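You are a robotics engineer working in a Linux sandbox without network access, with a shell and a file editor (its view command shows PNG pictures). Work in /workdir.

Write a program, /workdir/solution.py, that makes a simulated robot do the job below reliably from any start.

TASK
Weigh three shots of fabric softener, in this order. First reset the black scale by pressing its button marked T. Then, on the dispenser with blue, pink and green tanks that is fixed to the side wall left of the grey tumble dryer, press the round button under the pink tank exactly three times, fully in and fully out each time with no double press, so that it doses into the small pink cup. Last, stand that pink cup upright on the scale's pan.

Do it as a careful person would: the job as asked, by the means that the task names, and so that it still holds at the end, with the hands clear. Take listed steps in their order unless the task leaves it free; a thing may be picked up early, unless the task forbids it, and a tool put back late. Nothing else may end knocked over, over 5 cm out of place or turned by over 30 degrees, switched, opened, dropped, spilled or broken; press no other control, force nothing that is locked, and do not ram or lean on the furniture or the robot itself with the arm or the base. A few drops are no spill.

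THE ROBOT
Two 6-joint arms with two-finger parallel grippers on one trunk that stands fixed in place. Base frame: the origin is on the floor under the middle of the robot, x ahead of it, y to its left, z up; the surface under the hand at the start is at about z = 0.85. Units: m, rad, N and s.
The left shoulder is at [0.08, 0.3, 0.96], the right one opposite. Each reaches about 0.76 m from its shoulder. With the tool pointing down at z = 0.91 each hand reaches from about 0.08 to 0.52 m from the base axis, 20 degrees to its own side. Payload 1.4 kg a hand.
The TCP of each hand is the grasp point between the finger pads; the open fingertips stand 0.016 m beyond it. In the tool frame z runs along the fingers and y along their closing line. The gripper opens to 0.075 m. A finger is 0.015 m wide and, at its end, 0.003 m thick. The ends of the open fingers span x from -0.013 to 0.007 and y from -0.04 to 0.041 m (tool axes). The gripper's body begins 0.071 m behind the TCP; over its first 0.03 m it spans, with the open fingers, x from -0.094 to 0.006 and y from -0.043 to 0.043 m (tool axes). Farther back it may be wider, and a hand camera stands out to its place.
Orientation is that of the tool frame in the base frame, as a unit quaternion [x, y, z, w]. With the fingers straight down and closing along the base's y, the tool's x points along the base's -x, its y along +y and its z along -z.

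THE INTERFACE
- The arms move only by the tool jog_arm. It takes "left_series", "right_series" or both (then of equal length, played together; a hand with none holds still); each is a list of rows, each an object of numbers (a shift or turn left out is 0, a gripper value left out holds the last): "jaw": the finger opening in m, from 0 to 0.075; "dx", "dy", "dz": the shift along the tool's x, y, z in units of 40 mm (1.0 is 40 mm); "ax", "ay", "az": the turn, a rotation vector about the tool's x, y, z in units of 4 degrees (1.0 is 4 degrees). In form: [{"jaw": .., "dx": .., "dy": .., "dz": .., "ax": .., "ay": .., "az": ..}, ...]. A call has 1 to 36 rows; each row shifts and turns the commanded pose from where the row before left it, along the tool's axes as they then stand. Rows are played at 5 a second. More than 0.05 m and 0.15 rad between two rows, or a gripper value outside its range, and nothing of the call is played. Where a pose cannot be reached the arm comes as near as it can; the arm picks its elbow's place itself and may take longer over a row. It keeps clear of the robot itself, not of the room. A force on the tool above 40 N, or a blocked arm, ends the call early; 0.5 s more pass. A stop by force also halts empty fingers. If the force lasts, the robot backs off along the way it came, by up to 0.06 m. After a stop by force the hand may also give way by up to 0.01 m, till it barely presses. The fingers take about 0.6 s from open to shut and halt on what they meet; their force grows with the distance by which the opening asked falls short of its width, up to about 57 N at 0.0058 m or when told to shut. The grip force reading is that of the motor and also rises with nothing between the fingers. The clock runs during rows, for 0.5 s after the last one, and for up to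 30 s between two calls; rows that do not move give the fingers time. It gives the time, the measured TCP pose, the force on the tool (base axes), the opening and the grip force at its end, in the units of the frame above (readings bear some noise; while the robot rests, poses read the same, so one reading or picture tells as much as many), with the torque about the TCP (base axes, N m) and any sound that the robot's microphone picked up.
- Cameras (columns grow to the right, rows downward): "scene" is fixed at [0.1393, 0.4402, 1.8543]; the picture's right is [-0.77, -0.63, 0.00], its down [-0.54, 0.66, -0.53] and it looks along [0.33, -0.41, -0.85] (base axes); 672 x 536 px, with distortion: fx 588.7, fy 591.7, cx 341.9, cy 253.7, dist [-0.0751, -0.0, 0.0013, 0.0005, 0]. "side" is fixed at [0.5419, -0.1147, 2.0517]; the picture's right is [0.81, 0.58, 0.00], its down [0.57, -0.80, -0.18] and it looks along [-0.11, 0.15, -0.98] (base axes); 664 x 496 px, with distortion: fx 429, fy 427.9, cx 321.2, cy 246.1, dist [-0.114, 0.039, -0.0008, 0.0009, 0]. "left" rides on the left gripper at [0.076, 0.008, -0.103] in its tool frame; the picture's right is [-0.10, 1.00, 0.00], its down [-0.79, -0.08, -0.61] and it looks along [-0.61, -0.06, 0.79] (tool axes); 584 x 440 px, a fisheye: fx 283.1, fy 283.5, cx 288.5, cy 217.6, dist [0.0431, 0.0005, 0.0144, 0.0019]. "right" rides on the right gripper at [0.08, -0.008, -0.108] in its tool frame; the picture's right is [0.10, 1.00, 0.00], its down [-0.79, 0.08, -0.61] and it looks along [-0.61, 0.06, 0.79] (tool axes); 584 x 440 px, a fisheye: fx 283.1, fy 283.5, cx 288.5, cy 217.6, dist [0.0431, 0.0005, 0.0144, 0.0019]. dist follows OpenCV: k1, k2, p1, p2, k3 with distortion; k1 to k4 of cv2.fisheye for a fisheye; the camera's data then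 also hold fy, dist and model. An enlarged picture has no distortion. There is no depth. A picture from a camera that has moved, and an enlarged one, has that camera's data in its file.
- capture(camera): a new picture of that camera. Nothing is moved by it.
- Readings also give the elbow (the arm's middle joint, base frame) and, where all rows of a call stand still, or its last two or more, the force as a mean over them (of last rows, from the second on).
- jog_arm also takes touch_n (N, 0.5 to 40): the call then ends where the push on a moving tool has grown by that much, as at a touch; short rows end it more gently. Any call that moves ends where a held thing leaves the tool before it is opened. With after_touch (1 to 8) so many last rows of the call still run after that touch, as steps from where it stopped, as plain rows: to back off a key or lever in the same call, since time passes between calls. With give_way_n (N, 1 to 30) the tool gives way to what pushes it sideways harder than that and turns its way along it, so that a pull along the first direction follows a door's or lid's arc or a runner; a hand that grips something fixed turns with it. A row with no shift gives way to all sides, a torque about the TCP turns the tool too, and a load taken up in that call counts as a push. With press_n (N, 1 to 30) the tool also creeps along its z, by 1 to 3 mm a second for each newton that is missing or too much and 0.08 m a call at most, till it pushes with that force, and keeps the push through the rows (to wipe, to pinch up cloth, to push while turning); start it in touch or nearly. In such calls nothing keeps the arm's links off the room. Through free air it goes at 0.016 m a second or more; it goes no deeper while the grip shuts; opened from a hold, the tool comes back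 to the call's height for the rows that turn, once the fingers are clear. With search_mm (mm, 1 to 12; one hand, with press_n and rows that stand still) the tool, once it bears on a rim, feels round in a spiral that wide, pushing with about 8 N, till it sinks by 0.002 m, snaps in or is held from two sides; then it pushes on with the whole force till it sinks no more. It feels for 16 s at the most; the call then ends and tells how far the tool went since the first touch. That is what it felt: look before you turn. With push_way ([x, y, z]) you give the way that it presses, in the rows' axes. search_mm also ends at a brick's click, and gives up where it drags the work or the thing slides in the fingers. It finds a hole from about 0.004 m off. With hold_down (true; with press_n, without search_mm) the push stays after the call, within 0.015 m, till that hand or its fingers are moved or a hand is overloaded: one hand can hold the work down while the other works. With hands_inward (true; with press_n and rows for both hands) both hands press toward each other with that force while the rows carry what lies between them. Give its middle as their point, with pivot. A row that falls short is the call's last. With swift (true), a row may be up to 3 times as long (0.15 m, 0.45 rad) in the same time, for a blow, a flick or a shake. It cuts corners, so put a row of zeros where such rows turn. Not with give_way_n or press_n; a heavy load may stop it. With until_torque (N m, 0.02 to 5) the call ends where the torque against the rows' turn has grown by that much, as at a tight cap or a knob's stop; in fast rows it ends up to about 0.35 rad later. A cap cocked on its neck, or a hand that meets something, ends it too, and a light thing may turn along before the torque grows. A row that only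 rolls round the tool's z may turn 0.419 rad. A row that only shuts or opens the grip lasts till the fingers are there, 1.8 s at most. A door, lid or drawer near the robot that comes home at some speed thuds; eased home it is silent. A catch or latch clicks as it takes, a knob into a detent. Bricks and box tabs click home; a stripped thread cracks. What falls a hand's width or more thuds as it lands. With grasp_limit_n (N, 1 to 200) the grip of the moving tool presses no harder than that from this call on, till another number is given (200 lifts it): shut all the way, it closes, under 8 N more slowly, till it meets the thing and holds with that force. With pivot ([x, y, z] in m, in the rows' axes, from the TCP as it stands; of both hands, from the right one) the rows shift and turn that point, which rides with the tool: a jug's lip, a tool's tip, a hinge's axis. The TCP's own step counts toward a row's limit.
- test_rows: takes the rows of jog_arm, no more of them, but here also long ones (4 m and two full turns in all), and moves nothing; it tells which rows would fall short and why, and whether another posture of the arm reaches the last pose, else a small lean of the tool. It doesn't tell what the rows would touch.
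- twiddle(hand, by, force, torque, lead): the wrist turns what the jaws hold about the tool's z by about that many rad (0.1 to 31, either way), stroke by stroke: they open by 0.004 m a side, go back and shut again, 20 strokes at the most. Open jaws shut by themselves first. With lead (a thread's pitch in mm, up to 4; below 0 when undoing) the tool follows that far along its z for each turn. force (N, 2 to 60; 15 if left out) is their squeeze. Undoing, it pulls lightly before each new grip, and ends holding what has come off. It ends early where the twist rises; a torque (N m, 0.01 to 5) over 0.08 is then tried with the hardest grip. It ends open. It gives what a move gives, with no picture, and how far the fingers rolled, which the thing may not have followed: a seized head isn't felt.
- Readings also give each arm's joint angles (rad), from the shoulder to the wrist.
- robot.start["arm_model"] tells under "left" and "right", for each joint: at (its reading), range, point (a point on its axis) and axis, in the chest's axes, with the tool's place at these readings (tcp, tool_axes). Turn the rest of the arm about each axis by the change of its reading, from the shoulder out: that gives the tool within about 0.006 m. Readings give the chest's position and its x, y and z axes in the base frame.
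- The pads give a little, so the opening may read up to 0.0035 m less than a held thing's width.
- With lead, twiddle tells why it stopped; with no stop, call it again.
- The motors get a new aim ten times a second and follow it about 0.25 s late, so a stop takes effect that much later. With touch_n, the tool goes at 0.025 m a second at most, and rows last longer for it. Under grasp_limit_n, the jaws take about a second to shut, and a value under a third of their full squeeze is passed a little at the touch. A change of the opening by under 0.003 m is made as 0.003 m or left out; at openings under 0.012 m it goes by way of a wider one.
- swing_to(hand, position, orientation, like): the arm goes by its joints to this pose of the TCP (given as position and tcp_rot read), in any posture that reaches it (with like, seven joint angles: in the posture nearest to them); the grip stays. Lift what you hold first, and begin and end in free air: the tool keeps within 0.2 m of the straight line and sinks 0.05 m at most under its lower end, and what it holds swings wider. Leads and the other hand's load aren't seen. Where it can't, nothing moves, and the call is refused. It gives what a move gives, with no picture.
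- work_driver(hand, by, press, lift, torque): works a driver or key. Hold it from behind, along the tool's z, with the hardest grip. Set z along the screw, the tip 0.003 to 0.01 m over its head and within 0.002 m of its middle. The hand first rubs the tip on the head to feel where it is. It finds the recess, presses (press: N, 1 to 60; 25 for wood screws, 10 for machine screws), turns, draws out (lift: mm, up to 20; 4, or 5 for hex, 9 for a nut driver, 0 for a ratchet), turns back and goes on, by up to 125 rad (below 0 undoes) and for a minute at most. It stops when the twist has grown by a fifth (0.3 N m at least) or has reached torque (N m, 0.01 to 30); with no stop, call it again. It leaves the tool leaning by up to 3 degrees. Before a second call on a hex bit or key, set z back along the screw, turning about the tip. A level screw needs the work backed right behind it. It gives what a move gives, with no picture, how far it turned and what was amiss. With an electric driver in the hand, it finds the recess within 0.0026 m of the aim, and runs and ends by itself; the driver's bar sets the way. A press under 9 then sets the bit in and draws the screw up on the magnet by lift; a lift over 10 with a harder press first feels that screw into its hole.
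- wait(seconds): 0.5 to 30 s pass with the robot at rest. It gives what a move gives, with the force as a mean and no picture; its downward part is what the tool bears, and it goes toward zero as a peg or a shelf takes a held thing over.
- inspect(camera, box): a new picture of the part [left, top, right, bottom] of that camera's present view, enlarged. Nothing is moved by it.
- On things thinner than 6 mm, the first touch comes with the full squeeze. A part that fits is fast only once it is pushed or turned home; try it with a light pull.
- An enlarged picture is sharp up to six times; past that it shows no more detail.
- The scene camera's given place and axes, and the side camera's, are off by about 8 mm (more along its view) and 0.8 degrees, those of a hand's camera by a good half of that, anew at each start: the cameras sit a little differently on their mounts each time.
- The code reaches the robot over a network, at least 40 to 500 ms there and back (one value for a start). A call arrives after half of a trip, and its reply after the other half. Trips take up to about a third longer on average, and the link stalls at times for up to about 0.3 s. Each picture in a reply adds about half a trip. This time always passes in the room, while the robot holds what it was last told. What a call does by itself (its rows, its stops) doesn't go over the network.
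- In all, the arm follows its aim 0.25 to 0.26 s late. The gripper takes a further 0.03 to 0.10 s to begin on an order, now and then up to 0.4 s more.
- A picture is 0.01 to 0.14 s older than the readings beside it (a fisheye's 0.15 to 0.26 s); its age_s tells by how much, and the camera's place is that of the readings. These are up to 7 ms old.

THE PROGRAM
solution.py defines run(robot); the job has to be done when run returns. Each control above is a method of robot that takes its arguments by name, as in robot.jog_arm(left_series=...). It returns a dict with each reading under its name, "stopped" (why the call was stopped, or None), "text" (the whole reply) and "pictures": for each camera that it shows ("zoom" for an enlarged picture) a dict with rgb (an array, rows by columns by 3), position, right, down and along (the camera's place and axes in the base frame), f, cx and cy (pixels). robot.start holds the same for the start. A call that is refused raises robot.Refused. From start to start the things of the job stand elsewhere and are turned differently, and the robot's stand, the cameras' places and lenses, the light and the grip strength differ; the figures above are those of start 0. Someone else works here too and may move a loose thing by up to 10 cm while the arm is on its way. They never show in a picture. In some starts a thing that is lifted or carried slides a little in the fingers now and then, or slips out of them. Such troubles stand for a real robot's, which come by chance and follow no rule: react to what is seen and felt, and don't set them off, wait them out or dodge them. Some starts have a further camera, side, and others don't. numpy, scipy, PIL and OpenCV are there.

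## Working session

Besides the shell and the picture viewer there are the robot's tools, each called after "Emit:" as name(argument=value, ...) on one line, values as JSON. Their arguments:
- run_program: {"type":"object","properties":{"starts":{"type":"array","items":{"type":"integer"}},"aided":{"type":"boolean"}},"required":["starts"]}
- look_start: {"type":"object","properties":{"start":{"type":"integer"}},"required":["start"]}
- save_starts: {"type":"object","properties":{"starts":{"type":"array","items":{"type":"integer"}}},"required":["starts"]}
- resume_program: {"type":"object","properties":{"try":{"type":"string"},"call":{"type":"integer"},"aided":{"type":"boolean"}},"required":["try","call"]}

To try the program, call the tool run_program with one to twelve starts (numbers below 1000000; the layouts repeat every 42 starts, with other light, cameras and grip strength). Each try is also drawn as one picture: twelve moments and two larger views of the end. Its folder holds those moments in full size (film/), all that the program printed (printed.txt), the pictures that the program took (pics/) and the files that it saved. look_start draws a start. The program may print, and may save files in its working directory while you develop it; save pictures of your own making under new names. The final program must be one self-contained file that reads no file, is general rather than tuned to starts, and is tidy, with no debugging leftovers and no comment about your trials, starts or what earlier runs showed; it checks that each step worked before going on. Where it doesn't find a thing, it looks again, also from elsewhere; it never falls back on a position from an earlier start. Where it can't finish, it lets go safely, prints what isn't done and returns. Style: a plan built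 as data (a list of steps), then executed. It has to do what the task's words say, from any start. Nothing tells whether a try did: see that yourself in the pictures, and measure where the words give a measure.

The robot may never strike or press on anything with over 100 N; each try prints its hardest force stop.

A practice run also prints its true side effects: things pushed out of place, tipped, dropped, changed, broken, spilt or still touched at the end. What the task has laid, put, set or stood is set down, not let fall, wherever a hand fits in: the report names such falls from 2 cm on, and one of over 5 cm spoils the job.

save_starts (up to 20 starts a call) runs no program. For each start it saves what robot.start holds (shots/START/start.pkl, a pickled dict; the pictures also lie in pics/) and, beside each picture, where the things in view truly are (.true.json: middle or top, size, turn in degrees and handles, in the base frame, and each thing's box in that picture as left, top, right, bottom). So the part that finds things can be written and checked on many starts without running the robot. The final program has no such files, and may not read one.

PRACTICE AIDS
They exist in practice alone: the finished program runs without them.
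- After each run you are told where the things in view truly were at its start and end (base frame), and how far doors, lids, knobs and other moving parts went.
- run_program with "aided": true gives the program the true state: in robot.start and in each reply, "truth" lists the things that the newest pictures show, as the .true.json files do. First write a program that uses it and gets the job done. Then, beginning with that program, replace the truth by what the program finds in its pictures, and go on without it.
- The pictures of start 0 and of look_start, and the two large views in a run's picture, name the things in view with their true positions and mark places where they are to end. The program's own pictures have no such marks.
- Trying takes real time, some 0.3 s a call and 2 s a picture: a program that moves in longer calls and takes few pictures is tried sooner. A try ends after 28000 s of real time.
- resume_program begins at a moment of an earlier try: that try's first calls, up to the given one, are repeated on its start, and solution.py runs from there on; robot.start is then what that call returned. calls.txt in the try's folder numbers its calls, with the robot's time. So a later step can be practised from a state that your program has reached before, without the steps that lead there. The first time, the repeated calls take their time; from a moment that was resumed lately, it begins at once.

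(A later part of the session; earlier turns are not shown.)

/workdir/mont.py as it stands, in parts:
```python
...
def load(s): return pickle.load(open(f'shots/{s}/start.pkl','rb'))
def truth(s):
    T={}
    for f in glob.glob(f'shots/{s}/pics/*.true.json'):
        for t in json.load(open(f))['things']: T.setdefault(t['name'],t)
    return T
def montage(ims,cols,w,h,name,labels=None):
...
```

View /workdir/my/scene0.png

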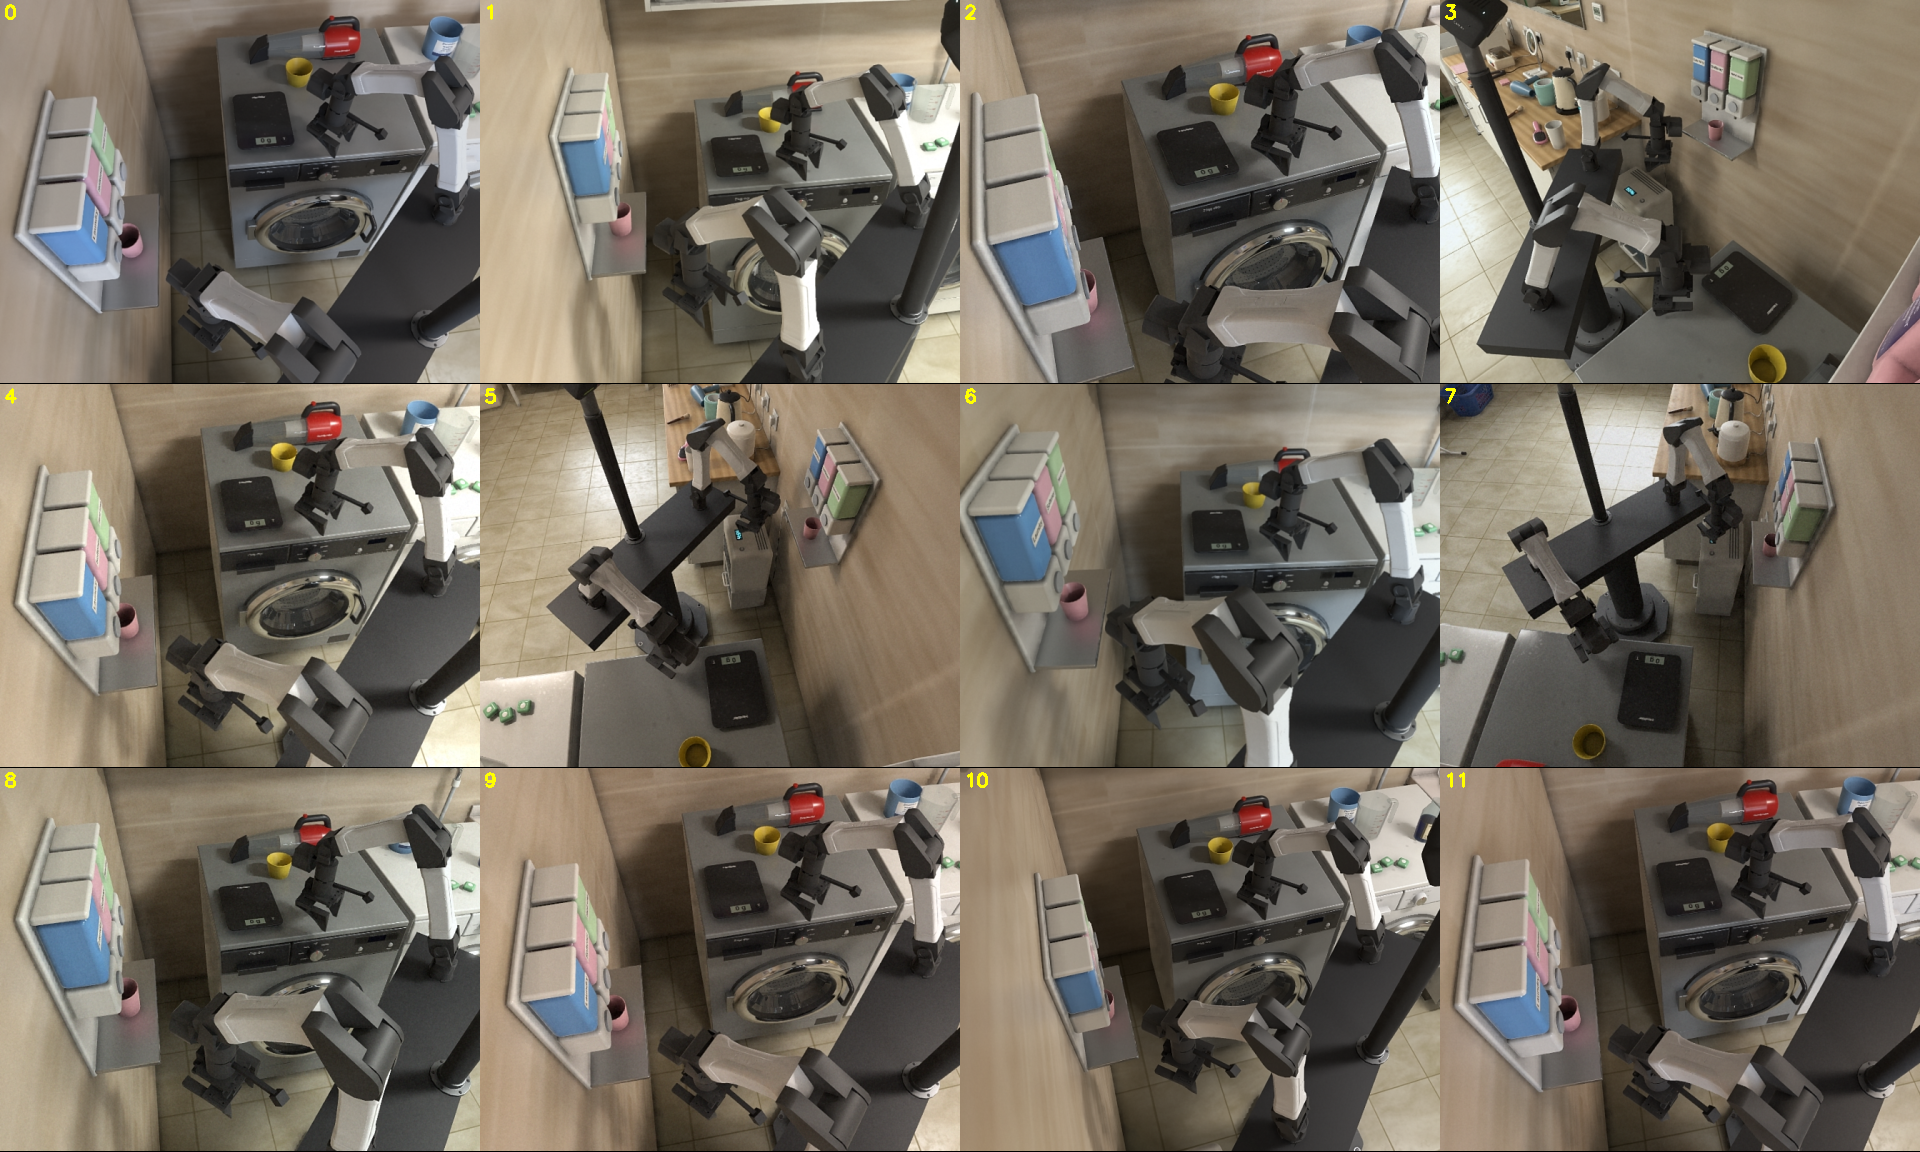

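View /workdir/my/scene12.png

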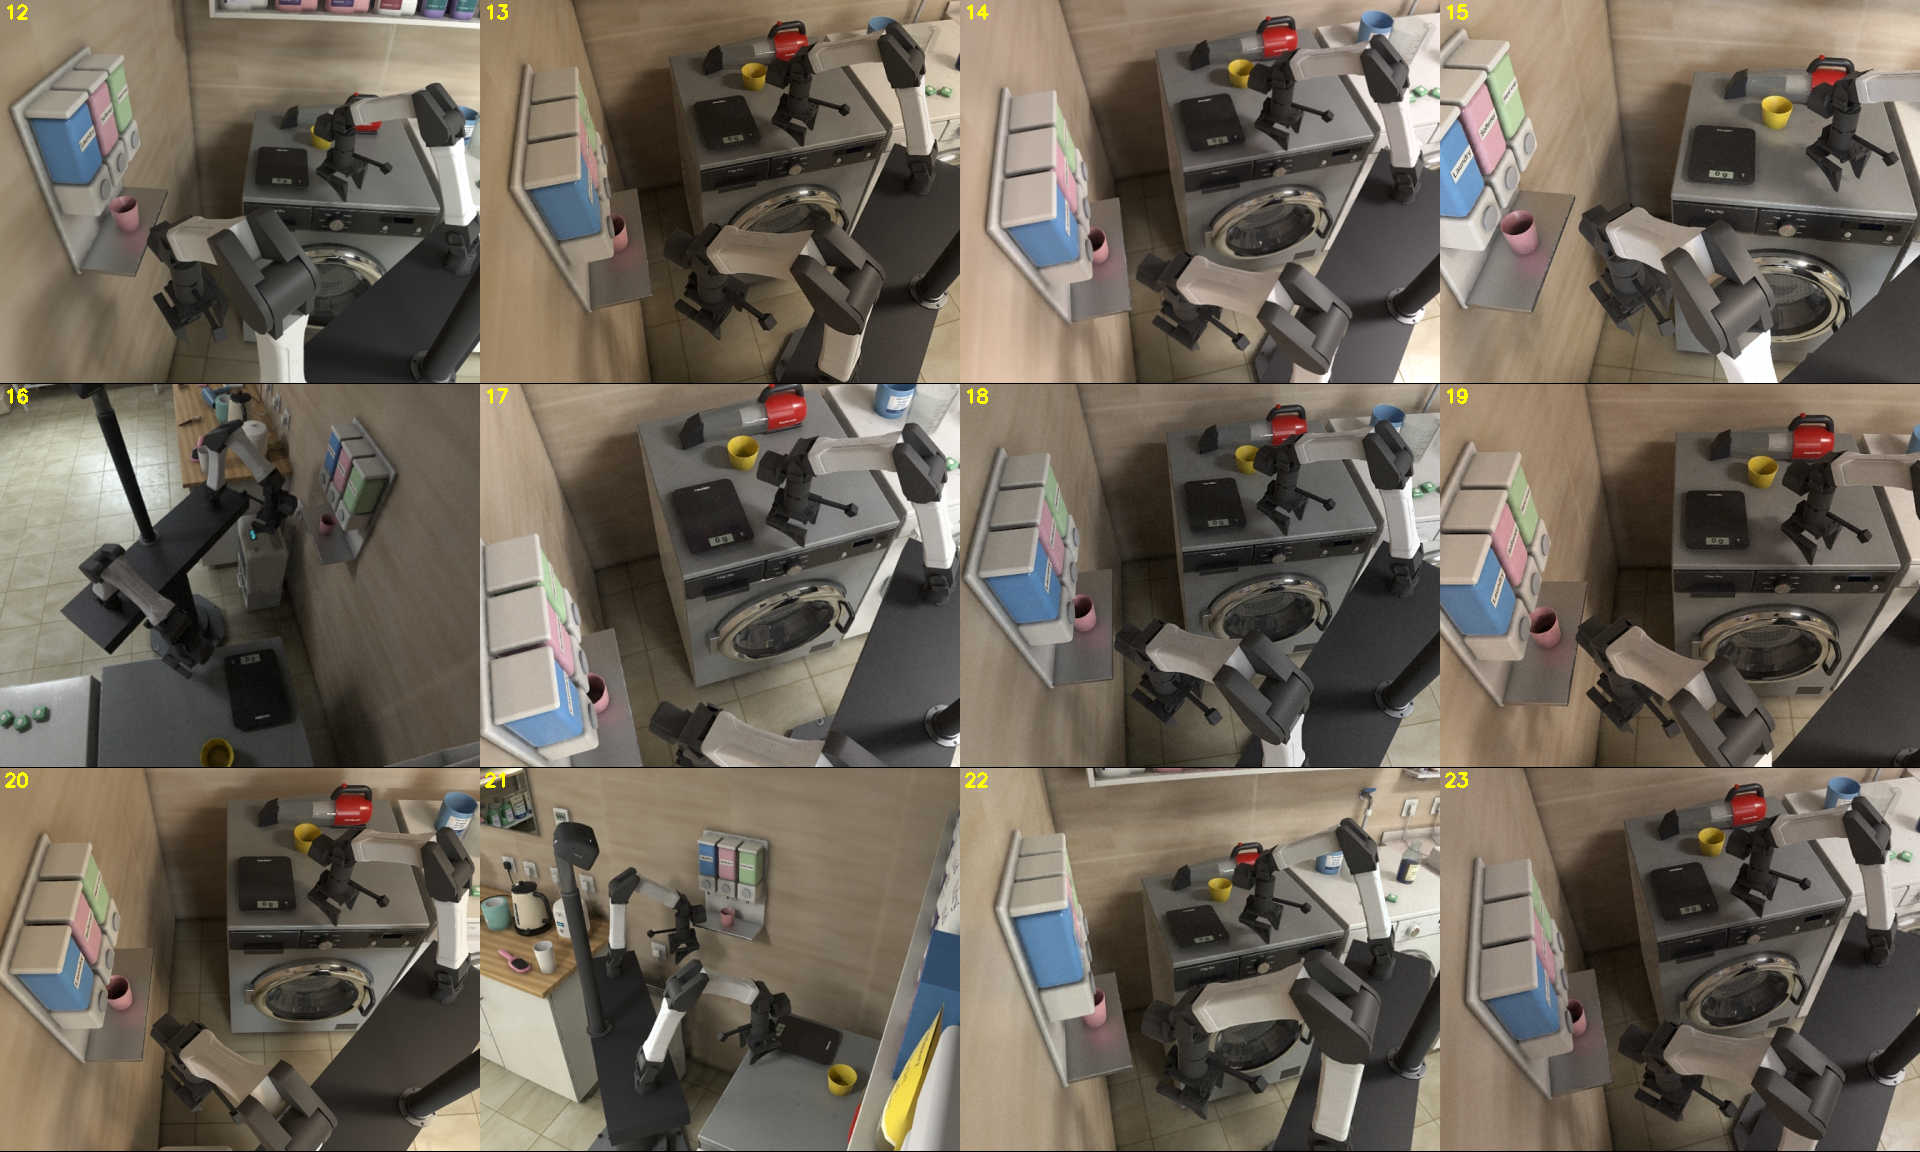

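View /workdir/my/scene24.png

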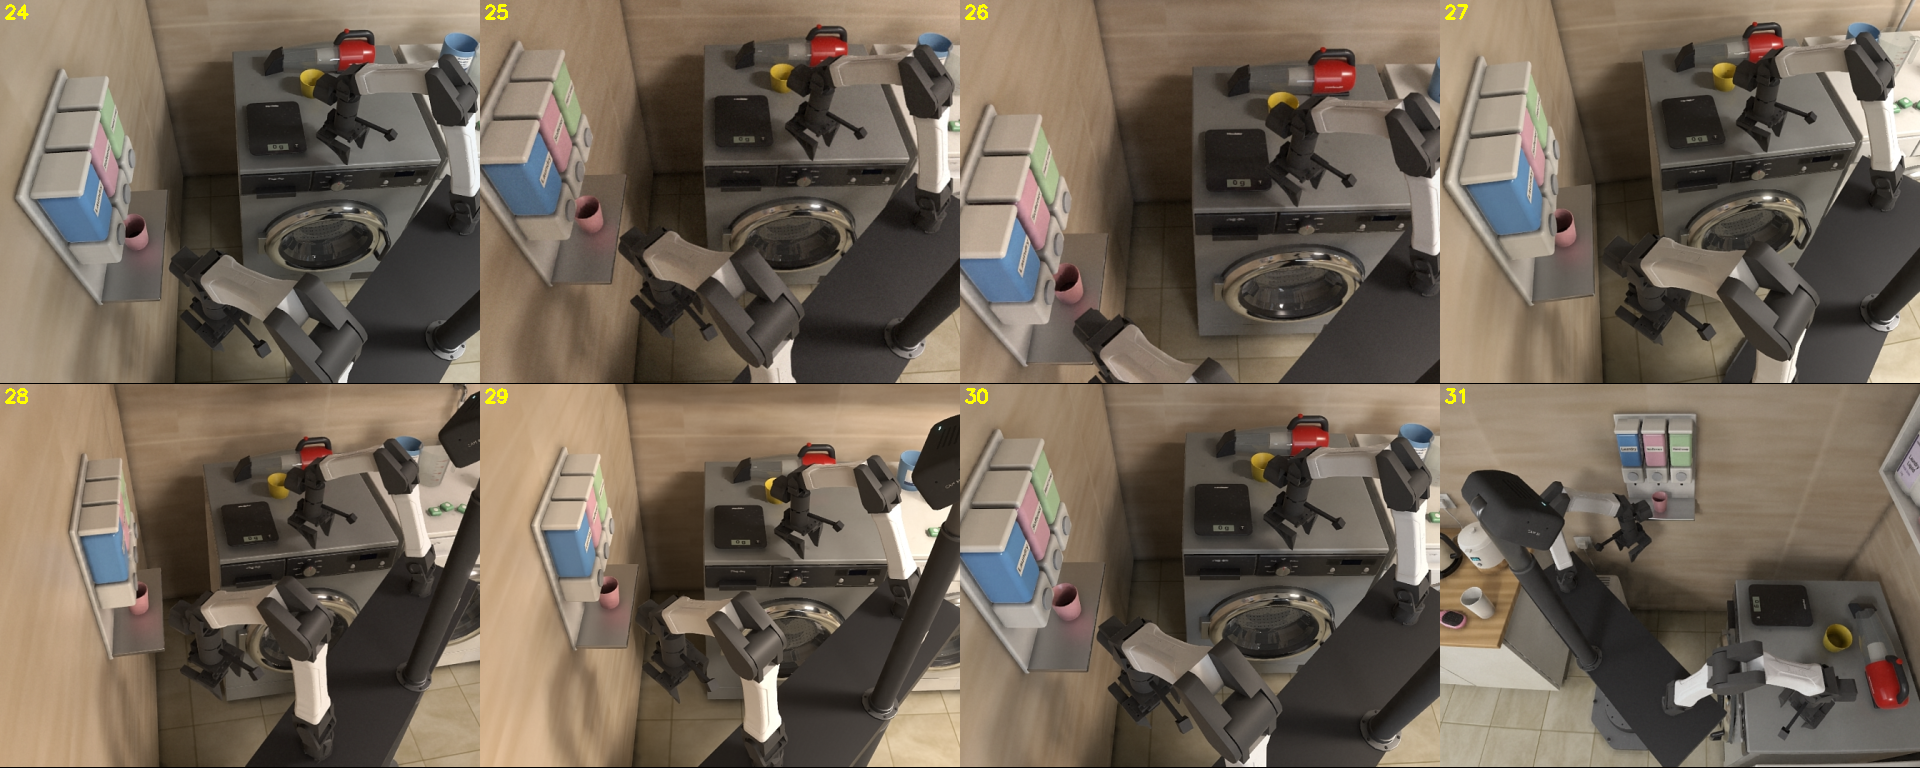

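```bash
cd /workdir; python3 -c "
from mont import *
ss=list(range(0,32,1))
montage([load(s)['pictures']['side']['rgb'] for s in ss[:16]],4,480,360,'my/side0.png',ss[:16])
montage([load(s)['pictures']['side']['rgb'] for s in ss[16:]],4,480,360,'my/side16.png',ss[16:])
a=load(31)['pictures']['scene']['rgb'][30:200,220:400]
b=load(15)['pictures']['scene']['rgb'][30:450,0:260]
c=load(15)['pictures']['scene']['rgb'][150:290,320:480]
d=load(3)['pictures']['scene']['rgb'][30:240,300:500]
e=load(31)['pictures']['scene']['rgb'][250:500,150:620]
f=load(19)['pictures']['scene']['rgb'][80:280,440:672]
montage([a,b,c,d,e,f],3,640,640,'my/det.png')
"
```

```text
(no output)
```

View /workdir/my/side0.png

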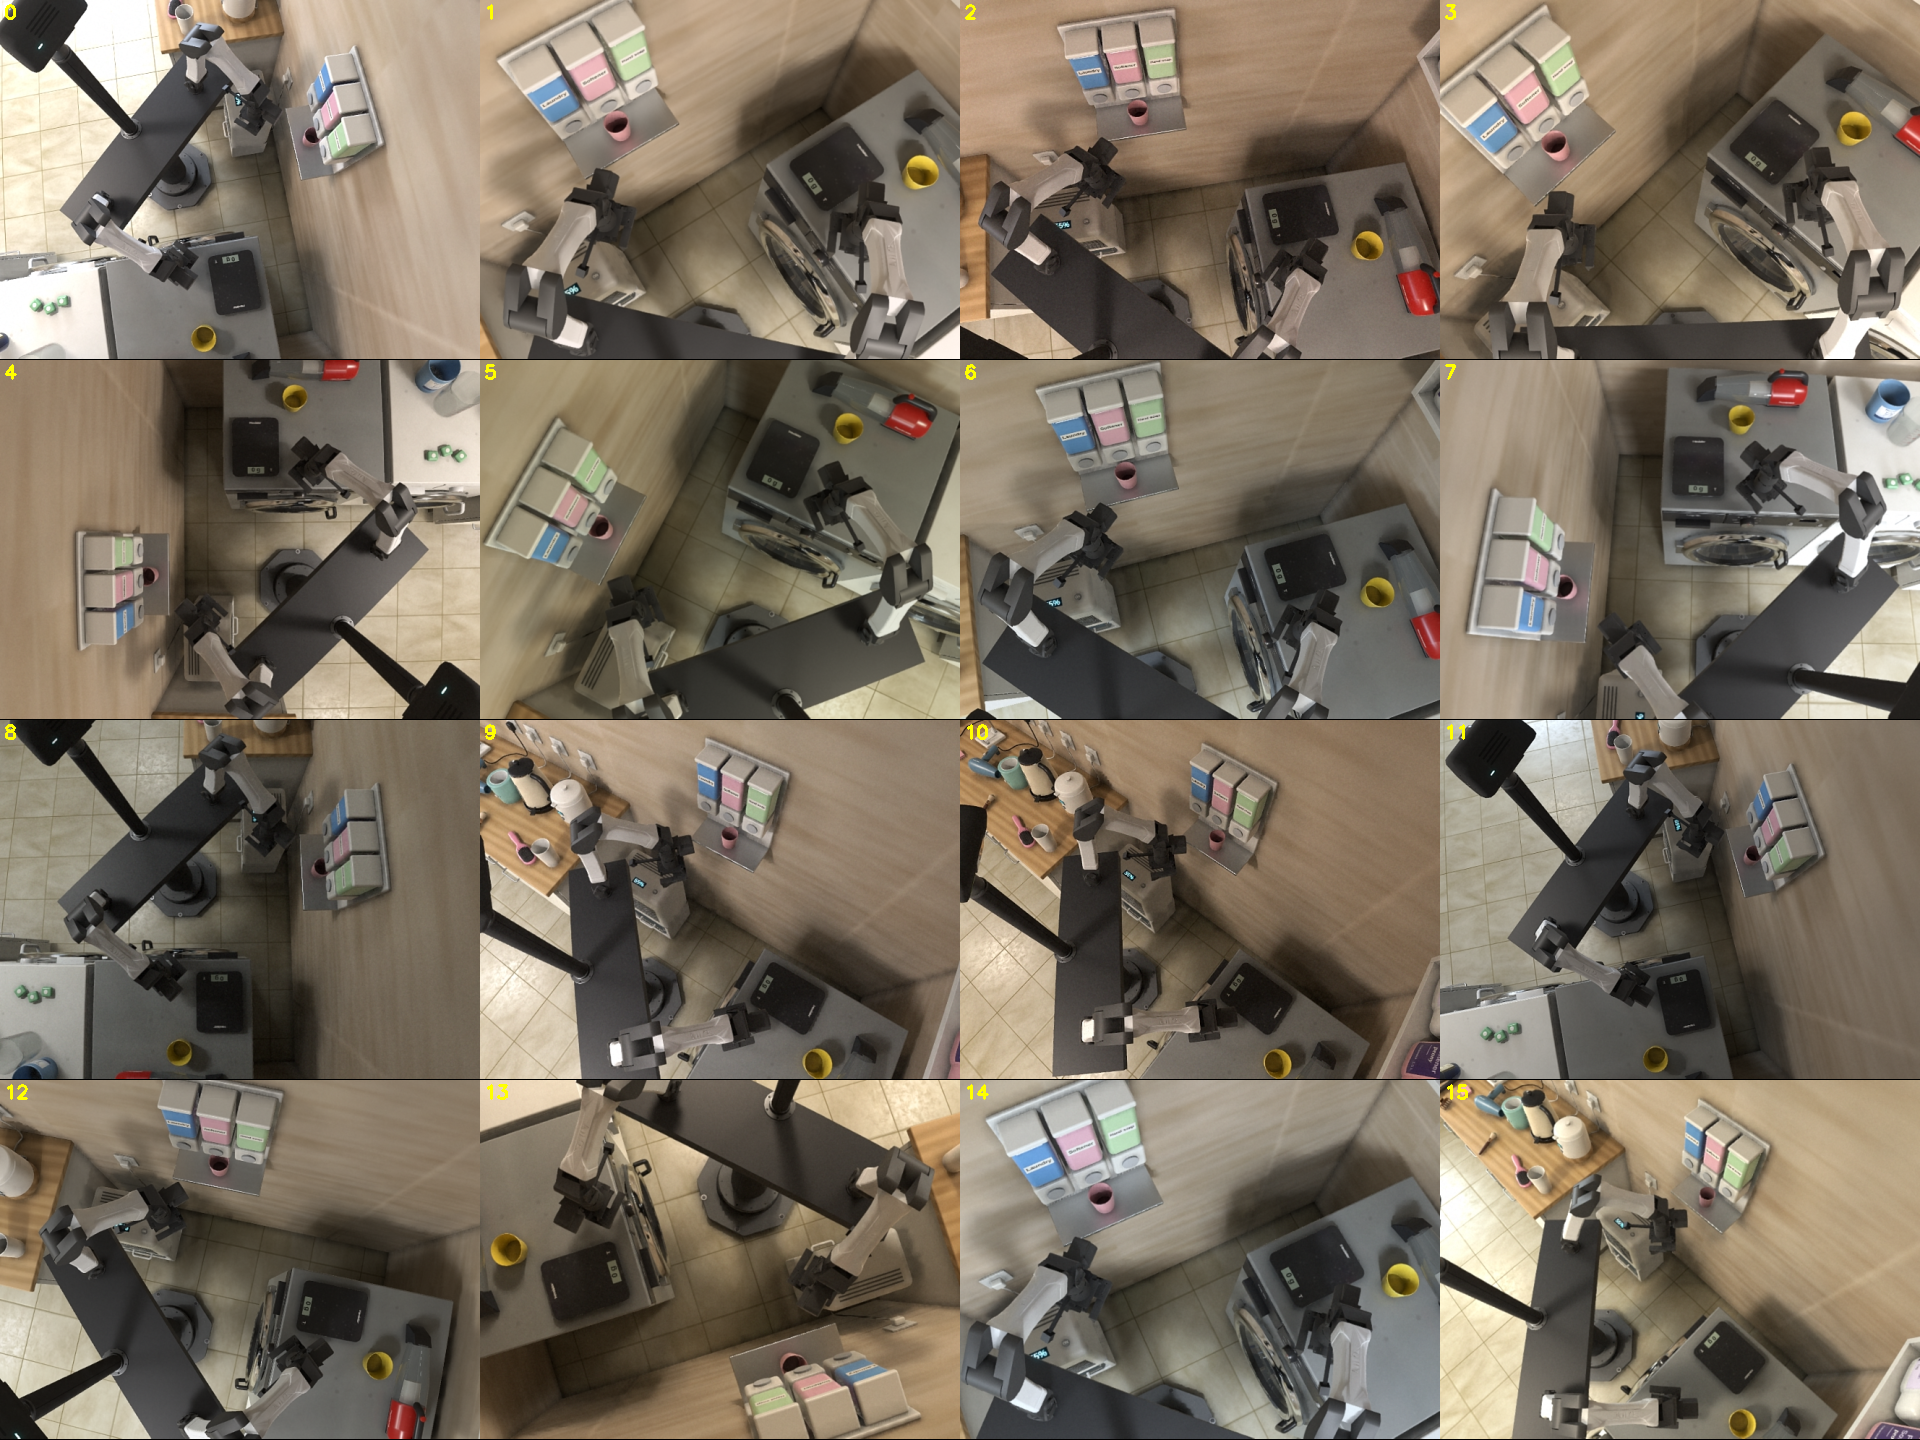

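View /workdir/my/det.png

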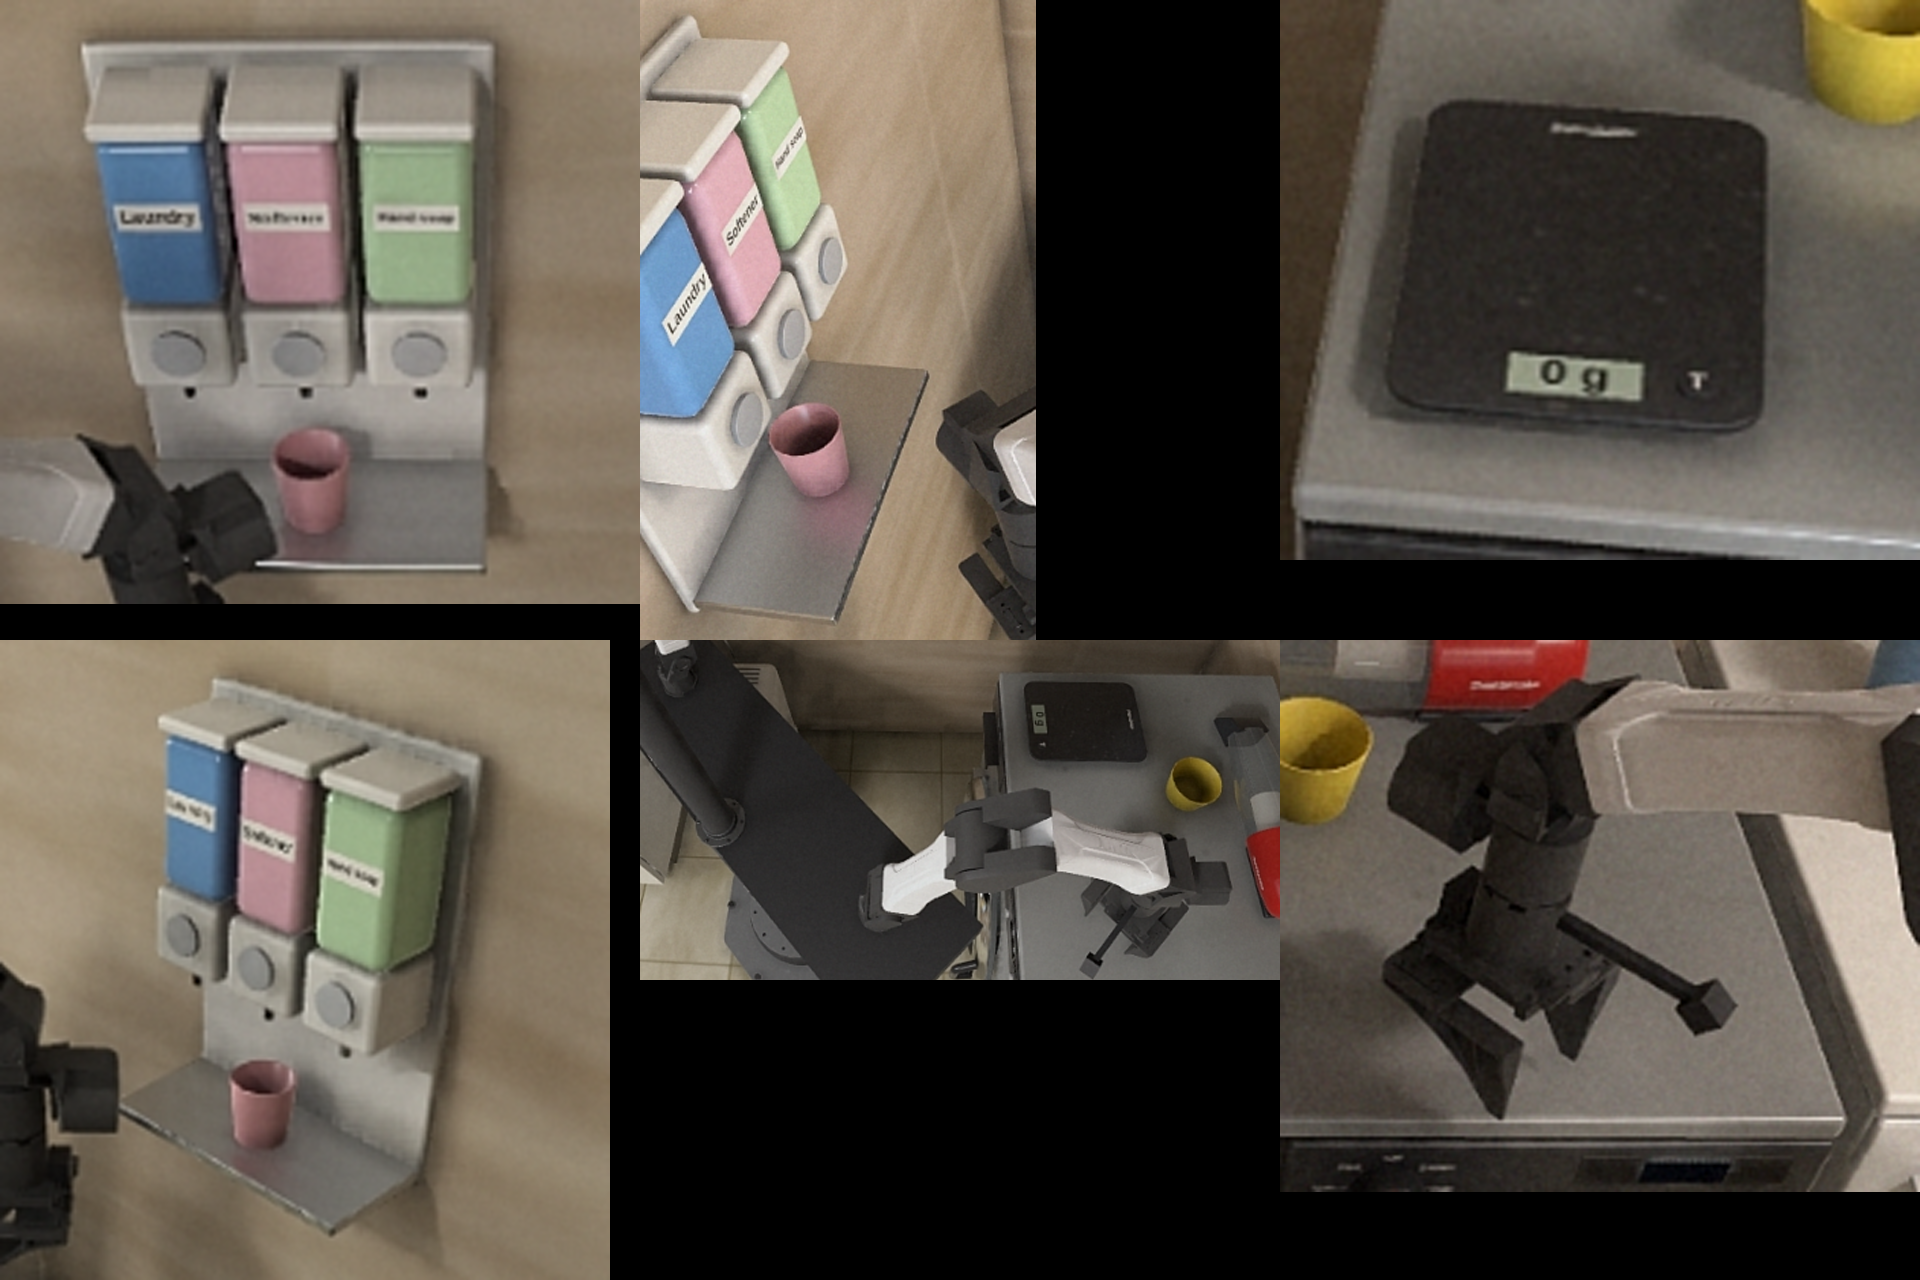

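```bash
cd /workdir; cat > kin.py <<'E'
import numpy as np
from scipy.spatial.transform import Rotation as Rot
from scipy.optimize import least_squares
class Arm:
    def __init__(s,start,hand):
        m=start['arm_model'][hand]
        s.c=np.array(start['chest position']); 
        s.at=np.array(m['at']); s.rng=np.array(m['range']); s.pt=np.array(m['point'])+s.c; s.ax=np.array(m['axis'])
        s.tcp=np.array(m['tcp'])+s.c; s.R=Rot.from_matrix(np.array(m['tool_axes']).T).as_matrix()
        s.free=[0,1,3,4,5,6]
    def fk(s,q,allp=False):
        R=np.eye(3);t=np.zeros(3);P=[]
        for i in s.free:
            P.append(R@s.pt[i]+t)
            r=Rot.from_rotvec(s.ax[i]/np.linalg.norm(s.ax[i])*(q[i]-s.at[i])).as_matrix()
            t=t+R@(s.pt[i]-r@s.pt[i]);R=R@r
        if allp: return R@s.tcp+t,R@s.R,P
        return R@s.tcp+t,R@s.R
    def ik(s,p,R,q0=None):
        q=np.array(s.at if q0 is None else q0,float)
        lo,hi=s.rng[s.free,0],s.rng[s.free,1]
        def res(x):
            q[s.free]=x;a,B=s.fk(q)
            return np.r_[a-p,0.2*Rot.from_matrix(B@R.T).as_rotvec()]
        r=least_squares(res,np.clip(q[s.free],lo+1e-3,hi-1e-3),bounds=(lo,hi))
        q[s.free]=r.x
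        return q.copy(),np.linalg.norm(r.fun),np.min(np.minimum(r.x-lo,hi-r.x))
def toolR(yaw,pitch,roll=0):
    yaw,pitch,roll=np.radians([yaw,pitch,roll])
    z=np.array([np.cos(yaw)*np.cos(pitch),np.sin(yaw)*np.cos(pitch),-np.sin(pitch)])
    y=np.array([-np.sin(yaw),np.cos(yaw),0]);x=np.cross(y,z)
    return np.c_[x,y,z]@Rot.from_rotvec([0,0,roll]).as_matrix()
E
cat > t1.py <<'E'
from kin import *; from mont import *
np.set_printoptions(precision=3,suppress=True,linewidth=160)
U=np.array([1,-1,0])/2**.5;V=np.array([1,1,0])/2**.5;Z=np.array([0,0,1.])
for s in (0,15,31):
    S=load(s);T=truth(s);L=Arm(S,'left');Rr=Arm(S,'right')
    b=np.array(T['softener dispenser button']['handles'][0]);c=np.array(T['softener cup']['centre']);t=np.array(T['powder scale tare button']['handles'][0]);pan=np.array(T['powder scale pan']['top'])
    print('start',s)
    def show(n,A,p,y,pi):
        q,e,m=A.ik(p,toolR(y,pi));print('  ',n,y,pi,q,'err %.4f marg %.2f'%(e,m))
    for y in (45,30,15):
      for d in (0.016,0.1,0.16): show('btn%.2f'%d,L,b-V*d,y,10)
    for y in (45,30,15,0):
      for d in (0,0.1): show('cup%.2f'%d,L,c-toolR(y,0)[:,2]*d+Z*0.01,y,10)
    st=pan-U*0.12-V*0.16;st[2]=0.89
    y=np.degrees(np.arctan2(st[1]-0.3,st[0]-0.06))
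    show('stageL',L,st,round(y),10);show('stageL',L,st,round(y),20)
    y=np.degrees(np.arctan2(st[1]+0.3,st[0]-0.06))
    for p in (30,40,50):show('stageR',Rr,st,round(y),p);show('stageRpre',Rr,st-0.08*toolR(y,p)[:,2],round(y),p)
    y=np.degrees(np.arctan2(pan[1]+0.3,pan[0]-0.06))
    for p in (30,40,50):show('pan',Rr,pan+Z*0.04,round(y),p)
    y=np.degrees(np.arctan2(t[1]+0.3,t[0]-0.06))
    for p in (50,60,70,80):show('T',Rr,t+Z*0.016,round(y),p);show('T+',Rr,t+Z*0.08,round(y),p)
E
python3 t1.py
```

```text
start 0
   btn0.02 45 10 [0.309 0.219 0.    1.379 0.34  2.637 0.325] err 0.0000 marg 0.47
   btn0.10 45 10 [0.517 0.139 0.    1.416 0.603 2.822 0.563] err 0.0000 marg 0.28
   btn0.16 45 10 [0.682 0.223 0.    1.219 1.172 2.939 1.034] err 0.0000 marg 0.17
   btn0.02 30 10 [0.245 0.072 0.    1.584 0.155 2.324 0.166] err 0.0000 marg 0.78
   btn0.10 30 10 [ 0.468 -0.053  0.     1.69   0.245  2.54   0.259] err 0.0000 marg 0.57
   btn0.16 30 10 [ 0.652 -0.085  0.     1.688  0.398  2.711  0.394] err 0.0000 marg 0.40
   btn0.02 15 10 [ 0.147 -0.019  0.     1.693  0.087  1.973  0.075] err 0.0000 marg 1.13
   btn0.10 15 10 [ 0.378 -0.175  0.     1.825  0.137  2.199  0.128] err 0.0000 marg 0.91
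   btn0.16 15 10 [ 0.578 -0.238  0.     1.863  0.205  2.394  0.191] err 0.0000 marg 0.71
   cup0.00 45 10 [ 0.229  0.31   0.     1.806 -0.222  2.561  0.272] err 0.0000 marg 0.55
   cup0.10 45 10 [ 0.461  0.16   0.     1.942 -0.025  2.775  0.477] err 0.0000 marg 0.33
   cup0.00 30 10 [ 0.161  0.201  0.     1.973 -0.38   2.243  0.141] err 0.0000 marg 0.86
   cup0.10 30 10 [ 0.366 -0.064  0.     2.244 -0.336  2.442  0.211] err 0.0000 marg 0.66
   cup0.00 15 10 [ 0.064  0.132  0.     2.068 -0.445  1.892  0.059] err 0.0000 marg 0.99
   cup0.10 15 10 [ 0.184 -0.229  0.     2.407 -0.414  2.01   0.083] err 0.0000 marg 0.65
   cup0.00 0 10 [-0.048  0.113  0.     2.093 -0.46   1.523 -0.008] err 0.0000 marg 0.96
   cup0.10 0 10 [-0.067 -0.283  0.     2.451 -0.422  1.505 -0.012] err 0.0000 marg 0.60
   stageL -56 10 [ 0.975  1.084  0.     1.17  -0.509  1.569 -0.   ] err 0.0000 marg 0.98
   stageL -56 20 [ 0.975  1.104  0.     0.968 -0.152  1.569 -0.001] err 0.0000 marg 0.93
   stageR 2 30 [ 0.027  0.041  0.     2.538 -0.485  1.564 -0.004] err 0.0000 marg 0.52
   stageRpre 2 30 [ 0.026 -0.395  0.     2.68  -0.191  1.564 -0.004] err 0.0000 marg 0.37
   stageR 2 40 [ 0.028  0.061  0.     2.363 -0.155  1.565 -0.005] err 0.0000 marg 0.69
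   stageRpre 2 40 [ 0.027 -0.297  0.     2.441  0.124  1.565 -0.005] err 0.0000 marg 0.61
   stageR 2 50 [ 0.028  0.133  0.     2.169  0.141  1.567 -0.005] err 0.0000 marg 0.89
   stageRpre 2 50 [ 0.028 -0.151  0.     2.19   0.404  1.567 -0.005] err 0.0000 marg 0.86
   pan 4 30 [ 0.066  0.655  0.     1.575 -0.136  1.568 -0.002] err 0.0000 marg 1.40
   pan 4 40 [ 0.067  0.733  0.     1.318  0.219  1.568 -0.002] err 0.0000 marg 1.28
   pan 4 50 [ 0.067  0.886  0.     0.95   0.607  1.569 -0.002] err 0.0000 marg 0.92
   T 9 50 [ 0.151  0.456  0.     1.751  0.236  1.567 -0.005] err 0.0000 marg 1.30
   T+ 9 50 [ 0.151  0.388  0.     1.585  0.47   1.567 -0.005] err 0.0000 marg 1.07
   T 9 60 [ 0.151  0.576  0.     1.492  0.55   1.568 -0.005] err 0.0000 marg 0.99
   T+ 9 60 [ 0.151  0.539  0.     1.293  0.786  1.568 -0.005] err 0.0000 marg 0.75
   T 9 70 [ 0.152  0.74   0.     1.177  0.875  1.569 -0.005] err 0.0000 marg 0.66
   T+ 9 70 [ 0.152  0.748  0.     0.91   1.135  1.569 -0.005] err 0.0000 marg 0.40
   T 9 80 [ 0.152  0.988  0.     0.719  1.26   1.57  -0.005] err 0.0000 marg 0.28
   T+ 9 80 [ 0.152  1.045  0.     0.356  1.536  1.57  -0.005] err 0.0077 marg 0.00
start 15
   btn0.02 45 10 [0.033 0.269 0.    1.35  0.204 2.373 0.183] err 0.0000 marg 0.73
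   btn0.10 45 10 [0.206 0.069 0.    1.568 0.245 2.539 0.259] err 0.0000 marg 0.57
   btn0.16 45 10 [ 0.359 -0.027  0.     1.642  0.36   2.683  0.365] err 0.0000 marg 0.42
   btn0.02 30 10 [-0.049  0.163  0.     1.497  0.107  2.038  0.089] err 0.0000 marg 1.07
   btn0.10 30 10 [ 0.124 -0.055  0.     1.72   0.123  2.207  0.131] err 0.0000 marg 0.90
   btn0.16 30 10 [ 0.286 -0.175  0.     1.816  0.179  2.365  0.18 ] err 0.0000 marg 0.74
   btn0.02 15 10 [-0.152  0.115  0.     1.557  0.074  1.679  0.019] err 0.0000 marg 1.43
   btn0.10 15 10 [ 0.01  -0.126  0.     1.796  0.082  1.838  0.048] err 0.0000 marg 1.26
   btn0.16 15 10 [ 0.169 -0.27   0.     1.906  0.126  1.994  0.08 ] err 0.0000 marg 1.11
   cup0.00 45 10 [-0.029  0.402  0.     1.704 -0.297  2.313  0.162] err 0.0000 marg 0.79
   cup0.10 45 10 [ 0.157  0.162  0.     2.001 -0.301  2.493  0.235] err 0.0000 marg 0.61
   cup0.00 30 10 [-0.109  0.322  0.     1.829 -0.39   1.979  0.076] err 0.0000 marg 1.13
   cup0.10 30 10 [ 0.015 -0.001  0.     2.207 -0.432  2.101  0.103] err 0.0000 marg 0.85
   cup0.00 15 10 [-0.206  0.289  0.     1.878 -0.422  1.626  0.01 ] err 0.0000 marg 1.11
   cup0.10 15 10 [-0.188 -0.077  0.     2.288 -0.465  1.644  0.013] err 0.0000 marg 0.77
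   cup0.00 0 10 [-0.305  0.307  0.     1.852 -0.406  1.27  -0.055] err 0.0000 marg 1.13
   cup0.10 0 10 [-0.401 -0.036  0.     2.245 -0.449  1.177 -0.073] err 0.0000 marg 0.81
   stageL -48 10 [ 0.838  0.867  0.     1.61  -0.731  1.571  0.   ] err 0.0000 marg 0.80
   stageL -48 20 [ 0.838  0.843  0.     1.473 -0.396  1.571  0.   ] err 0.0000 marg 1.14
   stageR 15 30 [ 0.266  0.217  0.     2.331 -0.454  1.575  0.002] err 0.0000 marg 0.72
   stageRpre 15 30 [ 0.267 -0.153  0.     2.518 -0.271  1.575  0.002] err 0.0000 marg 0.54
   stageR 15 40 [ 0.266  0.241  0.     2.151 -0.122  1.574  0.003] err 0.0000 marg 0.90
   stageRpre 15 40 [ 0.266 -0.082  0.     2.273  0.078  1.574  0.003] err 0.0000 marg 0.78
   stageR 15 50 [0.266 0.313 0.    1.944 0.186 1.573 0.003] err 0.0000 marg 1.11
   stageRpre 15 50 [0.266 0.047 0.    2.004 0.392 1.574 0.003] err 0.0000 marg 1.05
   pan 13 30 [0.227 0.855 0.    1.224 0.015 1.571 0.   ] err 0.0000 marg 1.19
   pan 13 40 [0.227 0.99  0.    0.856 0.423 1.571 0.   ] err 0.0000 marg 0.82
   pan 13 50 [0.227 1.269 0.    0.24  0.894 1.571 0.   ] err 0.0105 marg 0.21
   T 19 50 [0.334 0.676 0.    1.402 0.365 1.573 0.002] err 0.0000 marg 1.17
   T+ 19 50 [0.334 0.634 0.    1.214 0.595 1.573 0.002] err 0.0000 marg 0.94
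   T 19 60 [0.334 0.835 0.    1.055 0.727 1.572 0.002] err 0.0000 marg 0.81
   T+ 19 60 [0.334 0.857 0.    0.761 1.    1.572 0.002] err 0.0000 marg 0.54
   T 19 70 [0.334 1.24  0.    0.24  1.312 1.572 0.002] err 0.0001 marg 0.21
   T+ 19 70 [0.334 1.121 0.    0.24  1.371 1.572 0.002] err 0.0157 marg 0.16
   T 19 80 [0.334 1.246 0.    0.24  1.378 1.571 0.002] err 0.0269 marg 0.16
   T+ 19 80 [0.334 1.129 0.    0.24  1.436 1.571 0.002] err 0.0424 marg 0.10
start 31
   btn0.02 45 10 [0.562 0.143 0.    1.392 0.707 2.859 0.652] err 0.0000 marg 0.25
   btn0.10 45 10 [0.787 0.294 0.    1.1   1.536 2.968 1.364] err 0.0087 marg 0.00
   btn0.16 45 10 [0.921 0.228 0.    1.201 1.536 2.974 1.422] err 0.0379 marg 0.00
   btn0.02 30 10 [ 0.517 -0.067  0.     1.699  0.275  2.586  0.288] err 0.0000 marg 0.52
   btn0.10 30 10 [ 0.783 -0.064  0.     1.627  0.601  2.826  0.57 ] err 0.0000 marg 0.28
   btn0.16 30 10 [0.975 0.117 0.    1.328 1.306 2.953 1.174] err 0.0000 marg 0.15
   btn0.02 15 10 [ 0.431 -0.197  0.     1.842  0.151  2.251  0.143] err 0.0000 marg 0.86
   btn0.10 15 10 [ 0.725 -0.252  0.     1.859  0.273  2.535  0.257] err 0.0000 marg 0.57
   btn0.16 15 10 [ 0.945 -0.217  0.     1.792  0.456  2.739  0.427] err 0.0000 marg 0.37
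   cup0.00 45 10 [ 0.462  0.163  0.     1.939 -0.026  2.775  0.477] err 0.0000 marg 0.33
   cup0.10 45 10 [0.736 0.231 0.    1.714 0.921 2.96  1.291] err 0.0000 marg 0.15
   cup0.00 30 10 [ 0.408  0.026  0.     2.154 -0.321  2.482  0.229] err 0.0000 marg 0.62
   cup0.10 30 10 [ 0.693 -0.159  0.     2.272 -0.071  2.749  0.439] err 0.0000 marg 0.36
   cup0.00 15 10 [ 0.315 -0.078  0.     2.279 -0.423  2.137  0.112] err 0.0000 marg 0.78
   cup0.10 15 10 [ 0.556 -0.412  0.     2.51  -0.275  2.373  0.183] err 0.0000 marg 0.54
   cup0.00 0 10 [ 0.187 -0.137  0.     2.34  -0.455  1.755  0.033] err 0.0000 marg 0.71
   cup0.10 0 10 [ 0.284 -0.589  0.     2.616 -0.275  1.851  0.051] err 0.0000 marg 0.44
   stageL -64 10 [ 1.109  1.21   0.     0.916 -0.381  1.562 -0.001] err 0.0000 marg 0.85
   stageL -64 20 [ 1.109  1.29   0.     0.6    0.03   1.563 -0.003] err 0.0000 marg 0.57
   stageR -10 30 [-0.182 -0.234  0.     2.777 -0.449  1.564 -0.004] err 0.0000 marg 0.28
   stageRpre -10 30 [-0.183 -0.797  0.     2.833  0.058  1.563 -0.004] err 0.0000 marg 0.22
   stageR -10 40 [-0.181 -0.201  0.     2.604 -0.134  1.566 -0.004] err 0.0000 marg 0.45
   stageRpre -10 40 [-0.182 -0.617  0.     2.611  0.275  1.565 -0.005] err 0.0000 marg 0.44
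   stageR -10 50 [-0.181 -0.114  0.     2.422  0.136  1.567 -0.005] err 0.0000 marg 0.63
   stageRpre -10 50 [-0.181 -0.427  0.     2.384  0.486  1.567 -0.005] err 0.0000 marg 0.67
   pan -3 30 [-0.061  0.417  0.     1.96  -0.283  1.563 -0.004] err 0.0000 marg 1.09
   pan -3 40 [-0.06   0.466  0.     1.752  0.051  1.565 -0.005] err 0.0000 marg 1.30
   pan -3 50 [-0.06   0.563  0.     1.5    0.38   1.566 -0.006] err 0.0000 marg 1.16
   T 1 50 [ 0.008  0.192  0.     2.114  0.137  1.565 -0.007] err 0.0000 marg 0.94
   T+ 1 50 [ 0.008  0.103  0.     1.945  0.395  1.565 -0.007] err 0.0000 marg 1.11
   T 1 60 [ 0.009  0.298  0.     1.901  0.419  1.567 -0.007] err 0.0000 marg 1.12
   T+ 1 60 [ 0.009  0.235  0.     1.719  0.665  1.567 -0.007] err 0.0000 marg 0.87
   T 1 70 [ 0.009  0.432  0.     1.669  0.692  1.568 -0.007] err 0.0000 marg 0.84
   T+ 1 70 [ 0.009  0.39   0.     1.471  0.932  1.568 -0.007] err 0.0000 marg 0.60
   T 1 80 [ 0.01   0.591  0.     1.412  0.964  1.57  -0.007] err 0.0000 marg 0.57
   T+ 1 80 [ 0.01   0.571  0.     1.188  1.208  1.57  -0.007] err 0.0000 marg 0.33
```

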